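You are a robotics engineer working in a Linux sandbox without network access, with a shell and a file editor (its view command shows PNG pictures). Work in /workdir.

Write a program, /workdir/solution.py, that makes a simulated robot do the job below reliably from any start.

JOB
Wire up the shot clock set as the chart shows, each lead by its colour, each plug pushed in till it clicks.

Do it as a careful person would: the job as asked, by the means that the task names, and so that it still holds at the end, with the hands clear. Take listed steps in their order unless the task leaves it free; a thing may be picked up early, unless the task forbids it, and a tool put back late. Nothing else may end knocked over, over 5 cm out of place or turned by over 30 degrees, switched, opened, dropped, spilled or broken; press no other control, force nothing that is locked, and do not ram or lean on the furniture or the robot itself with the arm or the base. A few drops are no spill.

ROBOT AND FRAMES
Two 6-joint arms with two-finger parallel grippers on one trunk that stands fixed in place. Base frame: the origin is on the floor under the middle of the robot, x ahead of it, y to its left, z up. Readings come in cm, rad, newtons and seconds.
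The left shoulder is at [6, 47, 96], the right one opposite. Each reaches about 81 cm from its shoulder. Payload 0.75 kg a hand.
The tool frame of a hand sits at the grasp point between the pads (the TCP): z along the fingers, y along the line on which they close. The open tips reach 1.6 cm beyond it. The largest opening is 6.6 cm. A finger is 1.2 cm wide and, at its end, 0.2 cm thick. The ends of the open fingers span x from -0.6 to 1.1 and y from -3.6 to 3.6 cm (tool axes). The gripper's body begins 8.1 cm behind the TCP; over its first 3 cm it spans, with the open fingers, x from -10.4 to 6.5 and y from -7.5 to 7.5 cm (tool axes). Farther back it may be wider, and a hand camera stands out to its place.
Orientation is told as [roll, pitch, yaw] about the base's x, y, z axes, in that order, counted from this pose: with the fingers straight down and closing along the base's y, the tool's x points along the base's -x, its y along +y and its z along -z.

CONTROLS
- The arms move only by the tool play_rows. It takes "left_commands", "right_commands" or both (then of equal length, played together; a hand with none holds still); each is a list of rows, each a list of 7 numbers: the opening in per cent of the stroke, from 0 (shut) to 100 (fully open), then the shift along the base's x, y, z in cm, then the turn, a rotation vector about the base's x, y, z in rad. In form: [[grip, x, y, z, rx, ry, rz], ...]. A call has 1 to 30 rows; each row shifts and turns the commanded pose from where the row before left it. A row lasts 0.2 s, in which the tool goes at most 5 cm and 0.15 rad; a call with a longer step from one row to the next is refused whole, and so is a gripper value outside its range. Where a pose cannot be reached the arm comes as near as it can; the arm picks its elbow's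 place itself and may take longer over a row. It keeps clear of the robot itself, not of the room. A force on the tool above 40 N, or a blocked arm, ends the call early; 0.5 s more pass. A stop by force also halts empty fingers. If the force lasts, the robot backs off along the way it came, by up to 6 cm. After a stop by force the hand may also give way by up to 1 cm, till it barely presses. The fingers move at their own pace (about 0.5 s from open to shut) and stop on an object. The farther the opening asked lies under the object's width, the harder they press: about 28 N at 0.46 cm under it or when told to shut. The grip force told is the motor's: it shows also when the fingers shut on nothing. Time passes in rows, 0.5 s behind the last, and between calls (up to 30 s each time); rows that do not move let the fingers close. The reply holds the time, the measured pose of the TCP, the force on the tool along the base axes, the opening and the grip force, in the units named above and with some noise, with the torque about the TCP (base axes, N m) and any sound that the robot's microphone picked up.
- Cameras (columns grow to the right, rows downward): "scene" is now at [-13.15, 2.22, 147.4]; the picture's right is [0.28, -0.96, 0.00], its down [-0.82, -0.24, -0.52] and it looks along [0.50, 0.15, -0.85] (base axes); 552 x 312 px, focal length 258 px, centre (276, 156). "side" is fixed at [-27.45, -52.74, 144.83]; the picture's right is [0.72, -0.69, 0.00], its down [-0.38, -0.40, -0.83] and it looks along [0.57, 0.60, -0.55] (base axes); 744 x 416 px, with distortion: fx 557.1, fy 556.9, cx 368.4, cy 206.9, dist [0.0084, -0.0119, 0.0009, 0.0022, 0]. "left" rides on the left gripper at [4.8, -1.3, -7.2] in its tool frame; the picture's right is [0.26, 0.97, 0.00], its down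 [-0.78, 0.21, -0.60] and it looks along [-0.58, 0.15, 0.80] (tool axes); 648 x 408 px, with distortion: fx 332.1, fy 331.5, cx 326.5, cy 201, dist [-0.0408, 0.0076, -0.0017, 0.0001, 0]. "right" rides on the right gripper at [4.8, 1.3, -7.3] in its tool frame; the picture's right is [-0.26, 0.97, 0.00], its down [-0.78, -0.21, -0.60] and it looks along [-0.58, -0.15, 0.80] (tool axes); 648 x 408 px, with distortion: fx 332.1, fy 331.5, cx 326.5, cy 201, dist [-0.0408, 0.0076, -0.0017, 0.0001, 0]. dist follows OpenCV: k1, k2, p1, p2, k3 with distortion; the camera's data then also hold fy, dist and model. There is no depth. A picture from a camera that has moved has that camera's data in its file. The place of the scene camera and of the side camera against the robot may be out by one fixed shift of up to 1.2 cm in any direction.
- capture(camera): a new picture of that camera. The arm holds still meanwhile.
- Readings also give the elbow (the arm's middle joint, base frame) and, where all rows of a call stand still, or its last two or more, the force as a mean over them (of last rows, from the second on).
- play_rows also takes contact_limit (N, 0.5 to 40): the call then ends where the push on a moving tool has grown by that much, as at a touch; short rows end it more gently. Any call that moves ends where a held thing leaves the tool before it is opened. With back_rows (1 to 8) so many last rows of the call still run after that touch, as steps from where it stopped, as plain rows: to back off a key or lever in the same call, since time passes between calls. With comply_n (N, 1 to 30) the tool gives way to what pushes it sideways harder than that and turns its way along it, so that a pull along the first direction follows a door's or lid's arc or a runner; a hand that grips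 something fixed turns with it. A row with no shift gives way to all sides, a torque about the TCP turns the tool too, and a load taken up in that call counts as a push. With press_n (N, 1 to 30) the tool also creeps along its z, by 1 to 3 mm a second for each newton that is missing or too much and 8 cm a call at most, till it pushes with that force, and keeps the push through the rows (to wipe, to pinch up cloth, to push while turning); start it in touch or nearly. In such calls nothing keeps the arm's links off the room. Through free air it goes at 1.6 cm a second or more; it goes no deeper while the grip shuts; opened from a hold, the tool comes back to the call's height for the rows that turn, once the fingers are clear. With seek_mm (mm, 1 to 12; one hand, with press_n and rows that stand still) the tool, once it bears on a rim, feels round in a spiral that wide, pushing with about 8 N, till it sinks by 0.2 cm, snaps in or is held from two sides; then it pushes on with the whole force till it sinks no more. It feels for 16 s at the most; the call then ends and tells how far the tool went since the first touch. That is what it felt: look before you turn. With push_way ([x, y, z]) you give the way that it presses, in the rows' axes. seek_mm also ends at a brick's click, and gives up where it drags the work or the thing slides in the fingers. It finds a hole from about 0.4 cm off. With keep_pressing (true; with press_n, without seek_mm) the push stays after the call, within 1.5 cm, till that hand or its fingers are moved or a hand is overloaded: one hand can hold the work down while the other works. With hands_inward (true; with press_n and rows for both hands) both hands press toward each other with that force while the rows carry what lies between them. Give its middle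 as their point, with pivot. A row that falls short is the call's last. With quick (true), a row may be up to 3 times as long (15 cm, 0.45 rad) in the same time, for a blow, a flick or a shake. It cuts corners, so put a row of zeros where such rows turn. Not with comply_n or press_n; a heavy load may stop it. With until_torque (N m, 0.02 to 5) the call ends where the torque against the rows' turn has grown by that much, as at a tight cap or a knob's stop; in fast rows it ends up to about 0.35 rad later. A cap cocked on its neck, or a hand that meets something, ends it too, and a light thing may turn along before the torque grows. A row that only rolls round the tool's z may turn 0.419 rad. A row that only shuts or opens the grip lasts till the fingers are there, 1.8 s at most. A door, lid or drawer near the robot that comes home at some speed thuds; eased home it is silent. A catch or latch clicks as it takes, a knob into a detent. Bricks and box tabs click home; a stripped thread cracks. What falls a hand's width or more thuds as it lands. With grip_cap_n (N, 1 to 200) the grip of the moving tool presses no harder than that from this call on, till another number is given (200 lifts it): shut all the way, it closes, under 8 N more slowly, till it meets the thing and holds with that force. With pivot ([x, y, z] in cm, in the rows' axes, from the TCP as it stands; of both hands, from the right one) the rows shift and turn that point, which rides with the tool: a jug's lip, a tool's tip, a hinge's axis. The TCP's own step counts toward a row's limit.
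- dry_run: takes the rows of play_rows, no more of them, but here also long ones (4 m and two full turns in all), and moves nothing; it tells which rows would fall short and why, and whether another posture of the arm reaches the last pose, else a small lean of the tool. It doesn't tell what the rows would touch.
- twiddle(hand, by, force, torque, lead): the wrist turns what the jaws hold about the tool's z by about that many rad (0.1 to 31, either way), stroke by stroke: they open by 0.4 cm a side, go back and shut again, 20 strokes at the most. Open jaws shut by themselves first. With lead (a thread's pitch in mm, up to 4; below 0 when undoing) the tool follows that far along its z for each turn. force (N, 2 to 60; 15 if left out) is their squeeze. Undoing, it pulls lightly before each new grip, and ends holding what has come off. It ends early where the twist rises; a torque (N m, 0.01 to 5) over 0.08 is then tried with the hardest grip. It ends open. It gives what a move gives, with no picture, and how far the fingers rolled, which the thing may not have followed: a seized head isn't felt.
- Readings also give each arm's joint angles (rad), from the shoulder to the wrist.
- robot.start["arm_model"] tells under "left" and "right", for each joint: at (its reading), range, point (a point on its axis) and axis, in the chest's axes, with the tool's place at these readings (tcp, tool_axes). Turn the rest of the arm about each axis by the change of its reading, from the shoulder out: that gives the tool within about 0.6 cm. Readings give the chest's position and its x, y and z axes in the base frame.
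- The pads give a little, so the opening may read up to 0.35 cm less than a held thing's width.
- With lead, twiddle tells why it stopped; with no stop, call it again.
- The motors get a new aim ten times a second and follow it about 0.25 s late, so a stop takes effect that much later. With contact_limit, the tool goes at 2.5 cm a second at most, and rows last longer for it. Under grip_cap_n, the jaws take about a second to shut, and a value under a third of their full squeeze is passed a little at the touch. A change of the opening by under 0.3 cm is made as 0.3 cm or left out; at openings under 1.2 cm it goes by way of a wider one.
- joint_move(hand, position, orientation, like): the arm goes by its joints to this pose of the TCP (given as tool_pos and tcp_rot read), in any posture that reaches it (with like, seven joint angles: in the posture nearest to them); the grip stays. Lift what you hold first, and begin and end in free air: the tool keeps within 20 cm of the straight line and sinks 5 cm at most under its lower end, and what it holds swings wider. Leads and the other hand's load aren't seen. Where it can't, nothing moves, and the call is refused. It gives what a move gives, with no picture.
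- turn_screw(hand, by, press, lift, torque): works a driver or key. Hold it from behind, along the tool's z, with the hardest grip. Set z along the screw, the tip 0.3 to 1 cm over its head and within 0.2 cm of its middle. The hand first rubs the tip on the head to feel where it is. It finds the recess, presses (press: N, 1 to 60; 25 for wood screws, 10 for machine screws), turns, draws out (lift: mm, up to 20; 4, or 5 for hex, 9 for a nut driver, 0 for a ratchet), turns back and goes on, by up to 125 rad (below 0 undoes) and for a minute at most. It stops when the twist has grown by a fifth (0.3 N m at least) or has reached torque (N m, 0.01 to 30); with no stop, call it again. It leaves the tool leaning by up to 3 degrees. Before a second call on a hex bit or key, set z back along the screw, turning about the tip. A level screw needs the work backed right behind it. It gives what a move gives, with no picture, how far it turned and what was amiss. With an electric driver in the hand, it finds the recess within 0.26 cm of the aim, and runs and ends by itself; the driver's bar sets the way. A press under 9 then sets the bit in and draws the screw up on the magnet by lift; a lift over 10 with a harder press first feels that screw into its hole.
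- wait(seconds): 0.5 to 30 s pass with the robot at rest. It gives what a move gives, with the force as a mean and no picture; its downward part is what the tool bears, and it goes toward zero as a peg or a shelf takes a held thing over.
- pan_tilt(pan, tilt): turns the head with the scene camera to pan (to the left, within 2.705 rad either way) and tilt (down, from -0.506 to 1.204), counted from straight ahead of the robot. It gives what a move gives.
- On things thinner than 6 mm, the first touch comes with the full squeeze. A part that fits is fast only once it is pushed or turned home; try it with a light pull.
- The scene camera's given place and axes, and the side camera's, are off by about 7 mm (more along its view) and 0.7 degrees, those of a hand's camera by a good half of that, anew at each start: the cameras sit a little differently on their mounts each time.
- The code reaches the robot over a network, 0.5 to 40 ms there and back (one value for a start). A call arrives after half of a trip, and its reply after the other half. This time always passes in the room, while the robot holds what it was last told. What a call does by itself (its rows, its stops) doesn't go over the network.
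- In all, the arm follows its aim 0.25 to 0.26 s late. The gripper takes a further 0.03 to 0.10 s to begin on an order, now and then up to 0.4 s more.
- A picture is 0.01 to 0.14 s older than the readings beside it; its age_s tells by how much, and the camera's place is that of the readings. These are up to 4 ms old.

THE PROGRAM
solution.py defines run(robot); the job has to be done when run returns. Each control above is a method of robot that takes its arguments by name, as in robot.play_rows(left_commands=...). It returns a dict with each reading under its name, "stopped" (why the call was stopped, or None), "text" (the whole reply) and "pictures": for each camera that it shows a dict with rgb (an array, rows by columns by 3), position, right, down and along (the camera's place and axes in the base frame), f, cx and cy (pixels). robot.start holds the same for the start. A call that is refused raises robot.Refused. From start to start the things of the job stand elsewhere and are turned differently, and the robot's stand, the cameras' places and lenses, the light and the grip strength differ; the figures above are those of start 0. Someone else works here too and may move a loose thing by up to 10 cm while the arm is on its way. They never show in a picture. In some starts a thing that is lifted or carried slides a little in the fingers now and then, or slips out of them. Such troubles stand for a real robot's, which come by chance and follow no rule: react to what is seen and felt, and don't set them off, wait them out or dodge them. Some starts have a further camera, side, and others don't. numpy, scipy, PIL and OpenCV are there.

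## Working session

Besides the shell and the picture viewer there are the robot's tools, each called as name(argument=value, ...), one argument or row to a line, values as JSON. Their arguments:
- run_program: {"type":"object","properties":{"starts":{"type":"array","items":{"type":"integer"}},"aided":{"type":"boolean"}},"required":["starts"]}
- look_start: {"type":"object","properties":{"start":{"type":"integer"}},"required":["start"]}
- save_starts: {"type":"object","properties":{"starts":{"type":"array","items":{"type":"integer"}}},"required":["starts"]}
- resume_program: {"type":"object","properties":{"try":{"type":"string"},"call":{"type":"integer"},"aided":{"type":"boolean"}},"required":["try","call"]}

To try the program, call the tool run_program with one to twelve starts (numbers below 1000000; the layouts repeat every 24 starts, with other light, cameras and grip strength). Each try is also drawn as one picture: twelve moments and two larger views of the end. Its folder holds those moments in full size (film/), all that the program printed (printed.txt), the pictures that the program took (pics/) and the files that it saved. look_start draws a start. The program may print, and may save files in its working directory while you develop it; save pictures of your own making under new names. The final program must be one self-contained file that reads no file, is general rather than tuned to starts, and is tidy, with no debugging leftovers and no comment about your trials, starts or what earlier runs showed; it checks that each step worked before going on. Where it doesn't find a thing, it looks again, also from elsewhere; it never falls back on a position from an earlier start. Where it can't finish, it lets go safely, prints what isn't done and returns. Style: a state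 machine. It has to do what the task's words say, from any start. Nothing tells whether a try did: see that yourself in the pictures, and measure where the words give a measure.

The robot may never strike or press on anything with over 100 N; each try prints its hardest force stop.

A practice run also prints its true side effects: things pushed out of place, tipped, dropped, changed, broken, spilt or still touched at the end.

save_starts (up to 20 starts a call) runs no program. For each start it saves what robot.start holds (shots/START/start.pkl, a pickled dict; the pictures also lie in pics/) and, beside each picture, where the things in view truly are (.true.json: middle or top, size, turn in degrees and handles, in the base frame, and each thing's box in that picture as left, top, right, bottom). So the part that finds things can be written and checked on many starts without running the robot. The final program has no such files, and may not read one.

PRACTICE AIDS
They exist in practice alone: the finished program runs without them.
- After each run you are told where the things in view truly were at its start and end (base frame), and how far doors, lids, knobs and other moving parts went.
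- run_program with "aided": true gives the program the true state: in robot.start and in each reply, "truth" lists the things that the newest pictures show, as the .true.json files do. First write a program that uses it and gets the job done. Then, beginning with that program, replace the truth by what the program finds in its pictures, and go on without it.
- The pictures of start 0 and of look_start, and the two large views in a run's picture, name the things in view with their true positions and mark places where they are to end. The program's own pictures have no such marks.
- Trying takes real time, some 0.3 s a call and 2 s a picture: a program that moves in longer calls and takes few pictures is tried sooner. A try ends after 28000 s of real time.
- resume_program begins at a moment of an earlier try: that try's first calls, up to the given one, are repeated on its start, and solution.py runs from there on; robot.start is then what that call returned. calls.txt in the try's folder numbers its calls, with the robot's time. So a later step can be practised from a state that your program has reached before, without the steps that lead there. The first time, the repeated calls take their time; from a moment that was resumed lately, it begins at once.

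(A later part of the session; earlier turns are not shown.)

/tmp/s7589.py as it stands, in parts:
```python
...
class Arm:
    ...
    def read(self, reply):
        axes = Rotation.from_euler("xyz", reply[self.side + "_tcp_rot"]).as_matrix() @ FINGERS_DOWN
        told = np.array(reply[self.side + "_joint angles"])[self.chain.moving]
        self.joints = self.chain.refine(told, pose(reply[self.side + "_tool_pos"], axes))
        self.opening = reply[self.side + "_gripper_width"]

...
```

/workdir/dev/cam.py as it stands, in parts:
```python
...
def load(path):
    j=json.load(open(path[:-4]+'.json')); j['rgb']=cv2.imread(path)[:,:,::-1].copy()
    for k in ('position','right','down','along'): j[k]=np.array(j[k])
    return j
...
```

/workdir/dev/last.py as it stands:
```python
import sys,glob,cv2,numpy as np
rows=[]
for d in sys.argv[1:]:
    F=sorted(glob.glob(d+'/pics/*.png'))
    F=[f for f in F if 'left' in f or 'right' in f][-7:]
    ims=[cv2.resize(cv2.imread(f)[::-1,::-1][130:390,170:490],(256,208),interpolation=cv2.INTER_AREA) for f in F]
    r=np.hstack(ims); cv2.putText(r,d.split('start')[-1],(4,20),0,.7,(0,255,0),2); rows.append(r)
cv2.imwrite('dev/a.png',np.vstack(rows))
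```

View /workdir/dev/e42.png

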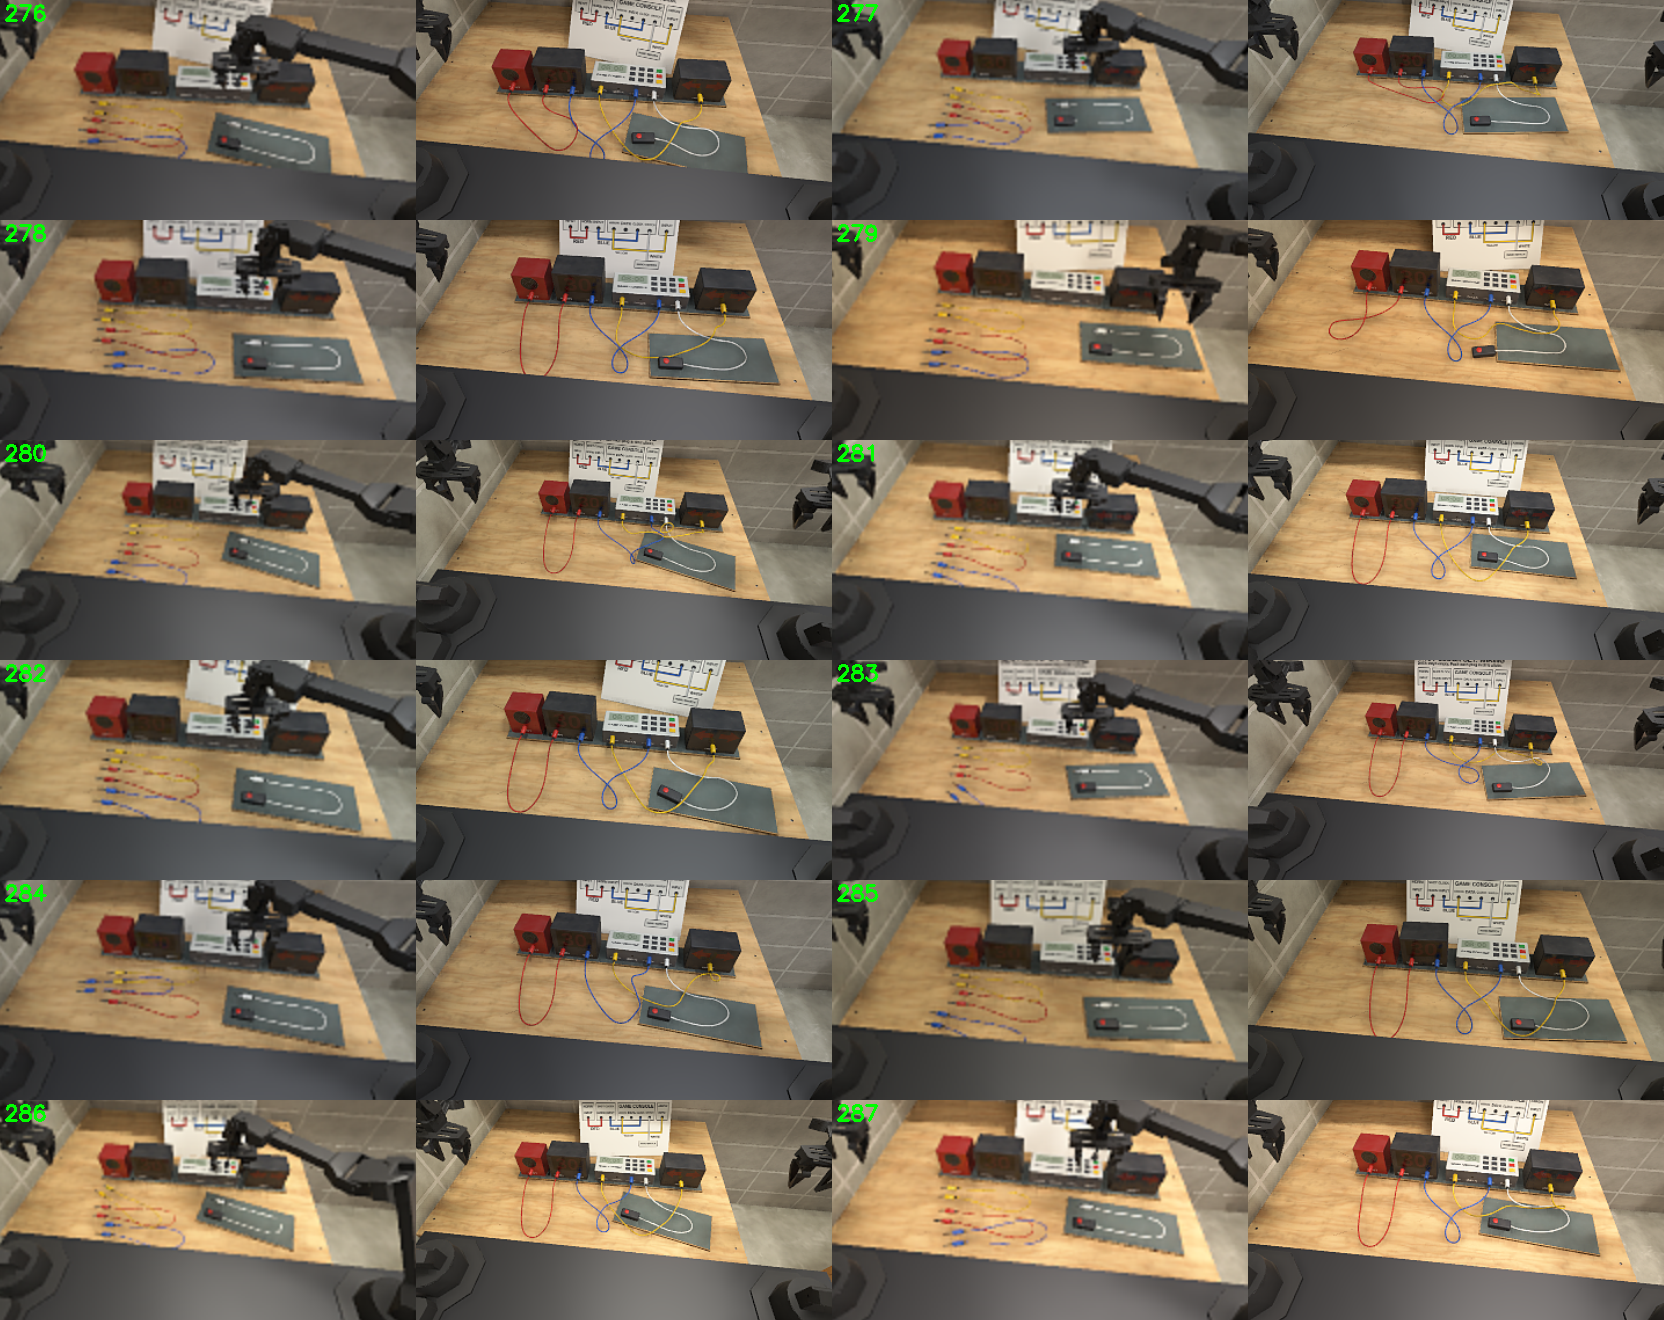

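View /workdir/dev/e41.png

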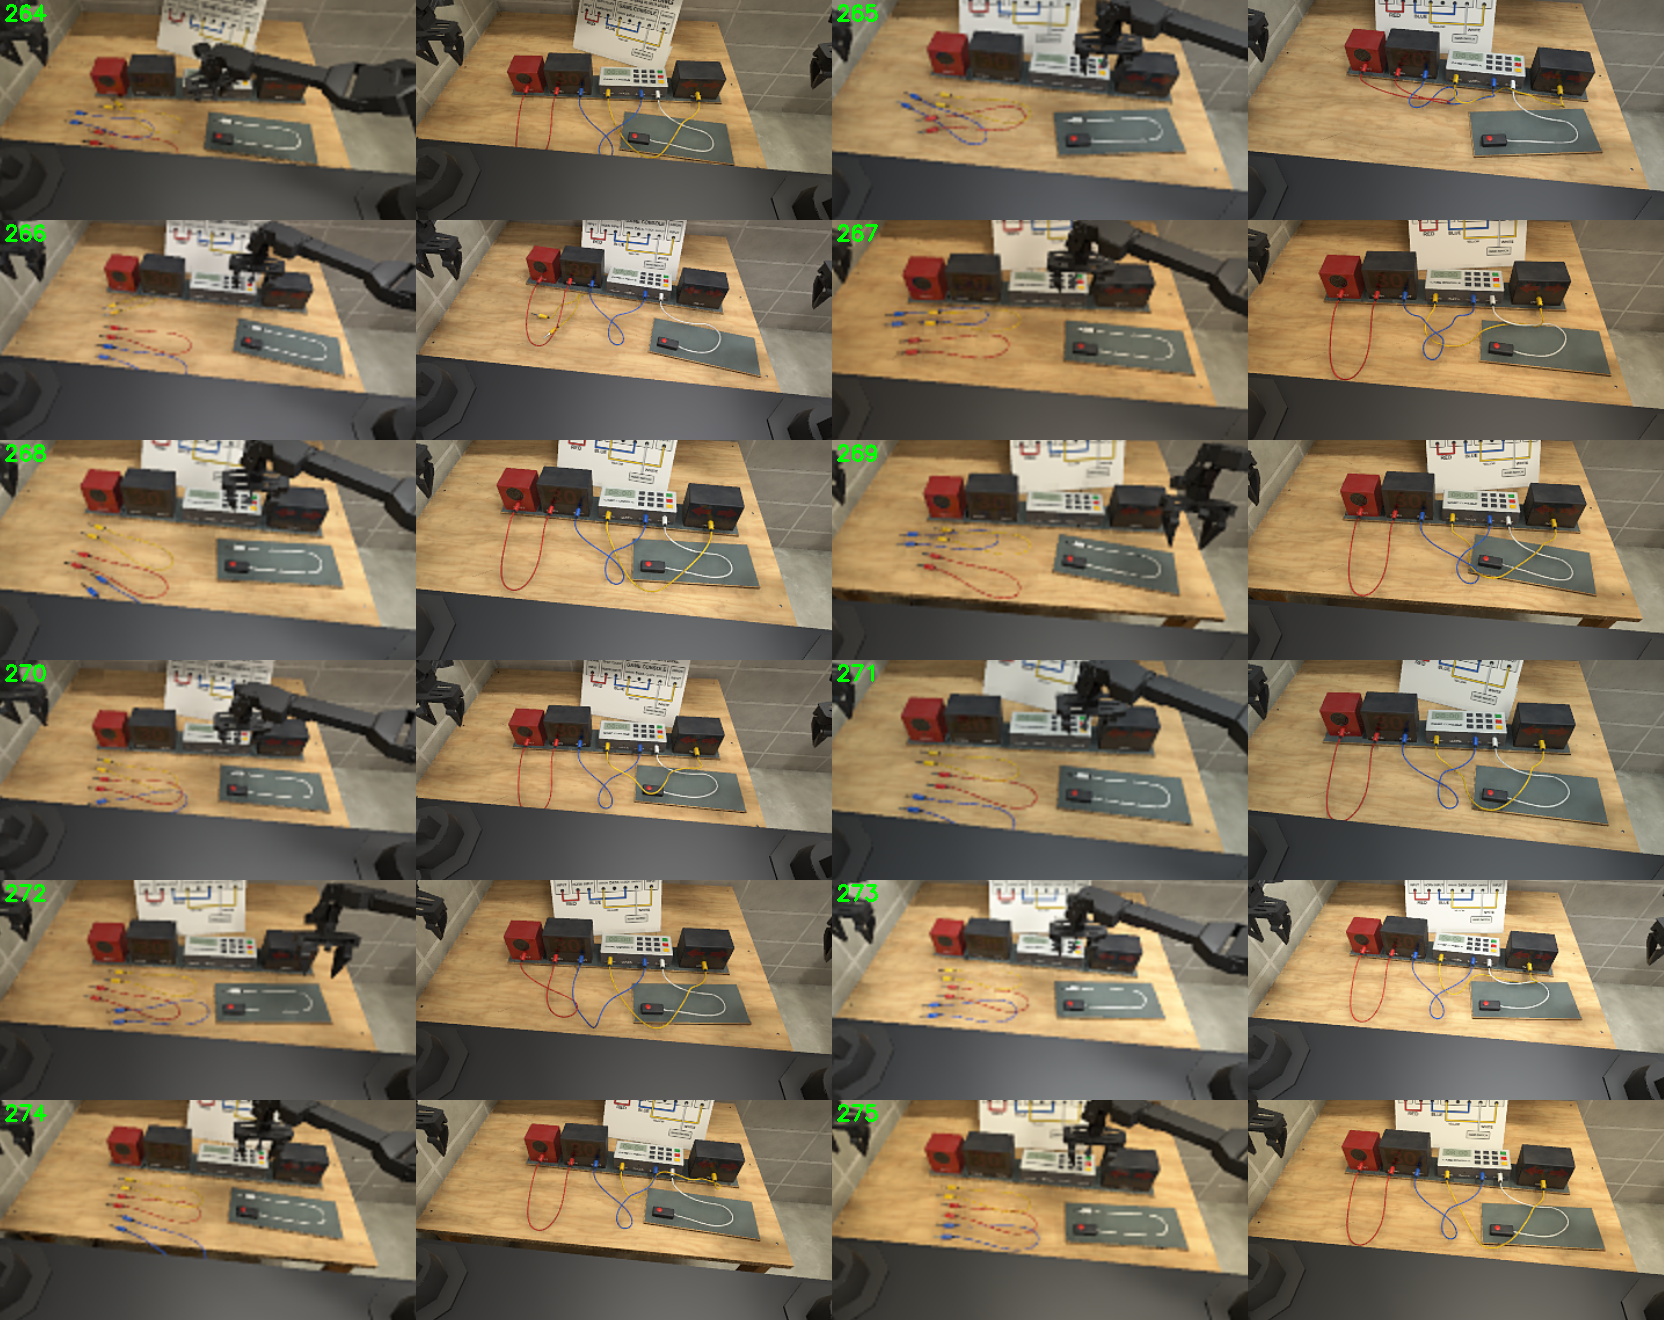

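```bash
cd /workdir && ls runs/042_start282/pics | grep scene; python3 -c "
import cv2,numpy as np,glob,json
F=sorted(glob.glob('runs/042_start282/pics/*scene*.png'))
print(open(F[-1][:-4]+'.json').read() if glob.glob(F[-1][:-4]+'.json') else 'nojson')
"; ls runs/042_start282/pics | head; cat runs/042_start282/printed.txt
```

```text
000_scene.json
000_scene.png
005_scene.json
005_scene.png
{"position": [-11.6, 0.9, 148.87], "right": [0.0983, -0.9952, 0.0], "down": [-0.7481, -0.0739, -0.6594], "along": [0.6562, 0.0648, -0.7518], "f": 246.3, "cx": 276.0, "cy": 156.0, "age_s": 0.087}
000_left.json
000_left.png
000_right.json
000_right.png
000_scene.json
000_scene.png
000_side.json
000_side.png
005_scene.json
005_scene.png
dock, arrow INPUT: the plug has slid in the fingers
All plugs are home.
```

View /workdir/runs/042_start282/film.png

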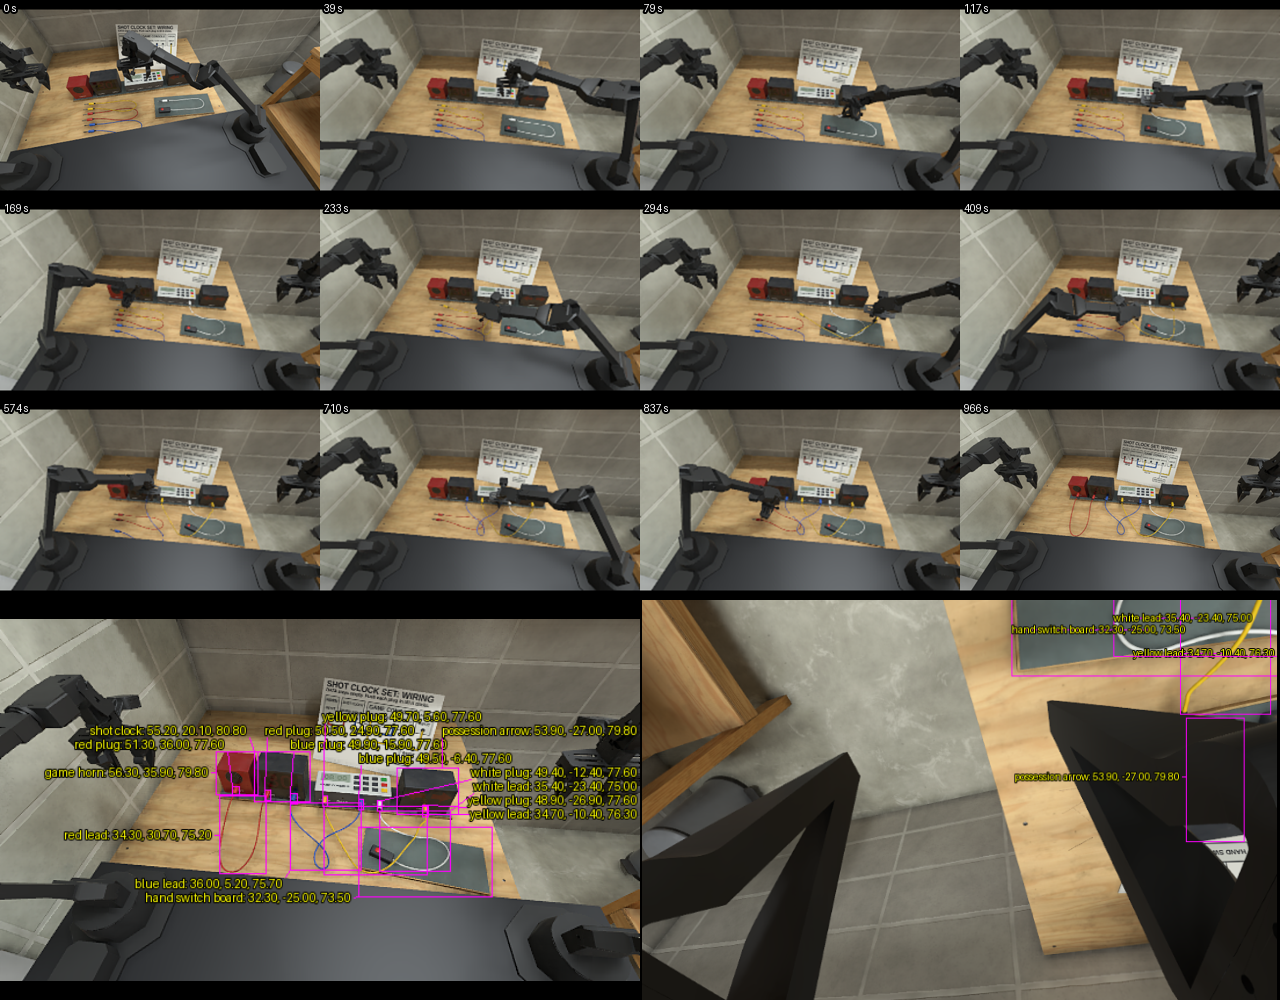

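```bash
cd /workdir && cat > dev/sw.py <<'E'
import sys,glob,cv2,json,numpy as np
cells=[]
for d in sys.argv[1:]:
    J=json.load(open(sorted(glob.glob(d+'/pics/*scene.json'))[-1]))
    F=sorted(glob.glob(d+'/film/*.png'))
    first=sorted(glob.glob(d+'/pics/*scene.png'))[1]
    S=12; xs=np.arange(50,18,-1/S); ys=np.arange(8,-42,-1/S)
    X,Y=np.meshgrid(xs,ys,indexing='ij'); P=np.stack([X,Y,X*0+75.8],-1)-J['position']
    u=J['f']*(P@J['right'])/(P@J['along'])+J['cx']; v=J['f']*(P@J['down'])/(P@J['along'])+J['cy']
    res=[];pair=[]
    for f in (first,F[-1]):
        im=cv2.imread(f); k=im.shape[1]/552; off=(im.shape[0]-312*k)/2
        r=cv2.remap(im,(u*k-.5).astype('f'),(v*k+off-.5).astype('f'),cv2.INTER_CUBIC)
        g=r.astype(float); b,gg,rr=g[...,0],g[...,1],g[...,2]
        dark=((gg<62)&(b<70)).astype('uint8')
        dark=cv2.morphologyEx(dark,cv2.MORPH_CLOSE,np.ones((9,9),'uint8'))
        dark=cv2.morphologyEx(dark,cv2.MORPH_OPEN,cv2.getStructuringElement(2,(17,17)))
        n,L,st,c=cv2.connectedComponentsWithStats(dark)
        best=None
        for i in range(1,n):
            a=st[i,4]/S/S
            if 12<a<50 and ((L==i)&(rr>gg+50)).sum()>40:
                q=np.argwhere(L==i); w,V=np.linalg.eigh(np.cov(q.T)); ang=np.degrees(np.arctan(V[0,1]/V[1,1]))
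                best=(xs[int(c[i,1])],ys[int(c[i,0])],ang,c[i])
                cs,_=cv2.findContours((L==i).astype('uint8'),0,1); cv2.drawContours(r,cs,-1,(0,255,0),1)
        res.append(best); pair.append(r)
    if all(res): print(d[-3:],'moved %.1f cm, turned %.0f deg'%(np.hypot(res[0][0]-res[1][0],res[0][1]-res[1][1]),res[1][2]-res[0][2]))
    else: print(d[-3:],'not measured',[bool(r) for r in res])
    if d[-3:] in ('282','279'): cells.append(np.hstack(pair))
if cells: cv2.imwrite('dev/a.png',np.vstack(cells))
E
python3 dev/sw.py runs/041_start* runs/042_start*
```

```text
264 not measured [False, False]
265 not measured [False, False]
266 not measured [False, False]
267 not measured [False, False]
268 not measured [False, False]
269 not measured [False, False]
270 not measured [False, False]
271 not measured [False, False]
272 not measured [False, False]
273 not measured [False, False]
274 not measured [False, False]
275 not measured [False, False]
276 not measured [False, False]
277 not measured [False, False]
278 not measured [False, False]
279 not measured [False, False]
280 not measured [False, False]
281 not measured [False, False]
282 not measured [False, False]
283 not measured [False, False]
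284 not measured [False, False]
285 not measured [False, False]
286 not measured [False, False]
287 not measured [False, False]
```

View /workdir/dev/a.png

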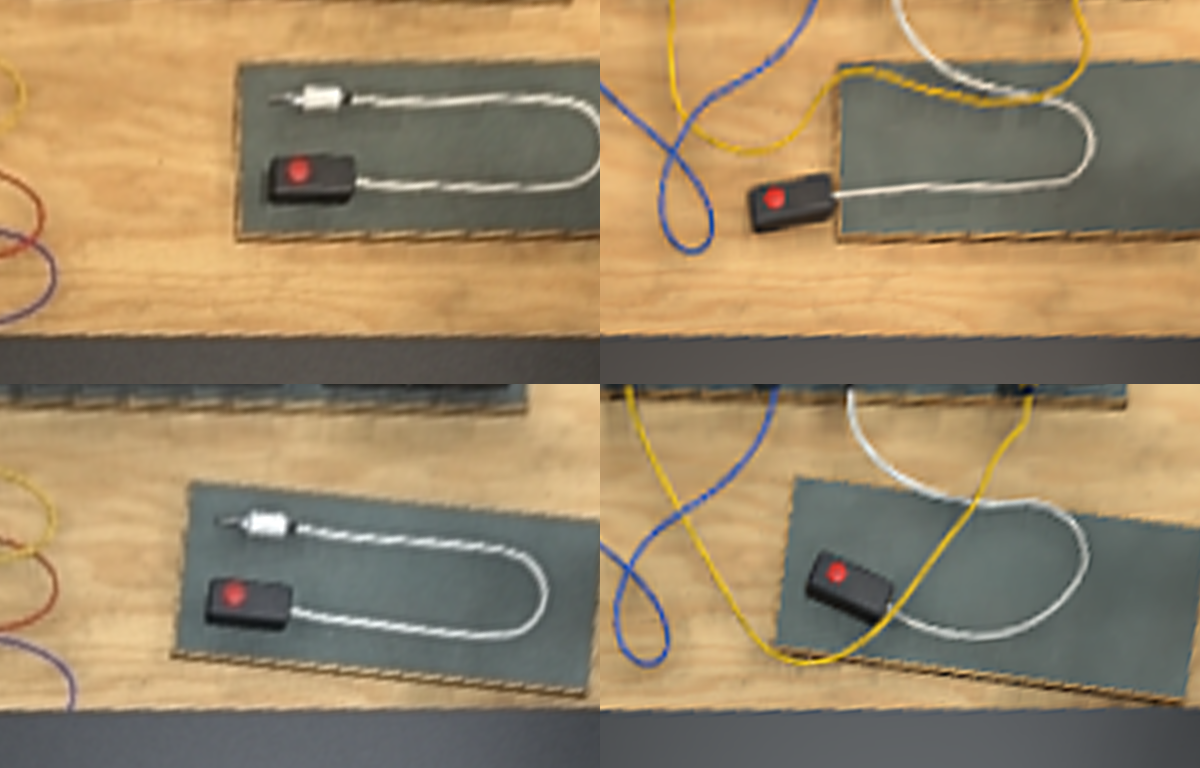

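```bash
cd /workdir && python3 dev/last.py runs/042_start2{76,77,78,79,80,81} && cp dev/a.png dev/l1.png && python3 dev/last.py runs/042_start2{82,83,84,85,86,87} && cp dev/a.png dev/l2.png && python3 dev/last.py runs/041_start2{64,65,66,67,68,69} && cp dev/a.png dev/l3.png && python3 dev/last.py runs/041_start2{70,71,72,73,74,75} && cp dev/a.png dev/l4.png; for d in runs/041_* runs/042_*; do echo "== $d"; cat $d/printed.txt; cmp $d/solution.py solution.py; done
```

```text
== runs/041_start264
All plugs are home.
== runs/041_start265
dock, arrow INPUT: the tip missed the hole
dock, arrow INPUT: the tip missed the hole
All plugs are home.
== runs/041_start266
stage, arrow INPUT: the left arm fell short
stage, arrow INPUT: the left arm did not finish its move: stopped in row 16 (left hand): the arm was blocked; the commanded pose is now the measured one
stage, arrow INPUT: the left arm did not finish its move: stopped in row 20 (left hand): the arm was blocked; the commanded pose is now the measured one
scout, console CLOCK: the left arm fell short
search, console CLOCK: the left arm fell short
carry, horn INPUT: the left arm cannot go on from its posture
release, horn INPUT: the socket is not seen
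regrip, horn INPUT: the socket is not seen
regrip, horn INPUT: the socket is not seen
regrip, horn INPUT: the socket is not seen
regrip, horn INPUT: the socket is not seen
regrip, horn INPUT: the socket is not seen
regrip, horn INPUT: the socket is not seen
regrip, horn INPUT: the socket is not seen
regrip, horn INPUT: the socket is not seen
regrip, horn INPUT: the socket is not seen
regrip, horn INPUT: the socket is not seen
Not done: arrow INPUT (yellow), console ARROW (yellow), horn INPUT (red)
== runs/041_start267
dock, arrow INPUT: the tip missed the hole
dock, arrow INPUT: the tip missed the hole
grasp, console CLOCK: there is no room to grip the plug
grasp, console CLOCK: the left arm did not finish its move: stopped in row 2 (left hand): the force on the tool passed its limit at 40 N (the readings are from after the stop); the commanded pose is now the measured one
All plugs are home.
== runs/041_start268
All plugs are home.
== runs/041_start269
All plugs are home.
== runs/041_start270
grasp, console CLOCK: the plug is not seen in the fingers
All plugs are home.
== runs/041_start271
dock, horn INPUT: the tip missed the hole
All plugs are home.
== runs/041_start272
All plugs are home.
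== runs/041_start273
All plugs are home.
== runs/041_start274
All plugs are home.
== runs/041_start275
All plugs are home.
== runs/042_start276
dock, console SWITCH: the tip missed the hole
grasp, console CLOCK: the left arm did not finish its move: out of reach
All plugs are home.
== runs/042_start277
dock, clock INPUT: the tip missed the hole
All plugs are home.
== runs/042_start278
dock, arrow INPUT: the tip missed the hole
dock, arrow INPUT: the tip missed the hole
grasp, console ARROW: the left arm did not finish its move: stopped in row 4 (left hand): the held thing left the tool; the commanded pose is now the measured one
All plugs are home.
== runs/042_start279
All plugs are home.
== runs/042_start280
dock, arrow INPUT: the plug has slid in the fingers
grasp, arrow INPUT: the right arm did not finish its move: stopped in row 3 (right hand): the force on the tool passed its limit at 44 N (the readings are from after the stop); the commanded pose is now the measured one
All plugs are home.
== runs/042_start281
All plugs are home.
== runs/042_start282
dock, arrow INPUT: the plug has slid in the fingers
All plugs are home.
== runs/042_start283
All plugs are home.
== runs/042_start284
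All plugs are home.
== runs/042_start285
dock, console ARROW: the tip missed the hole
All plugs are home.
== runs/042_start286
All plugs are home.
== runs/042_start287
All plugs are home.
```

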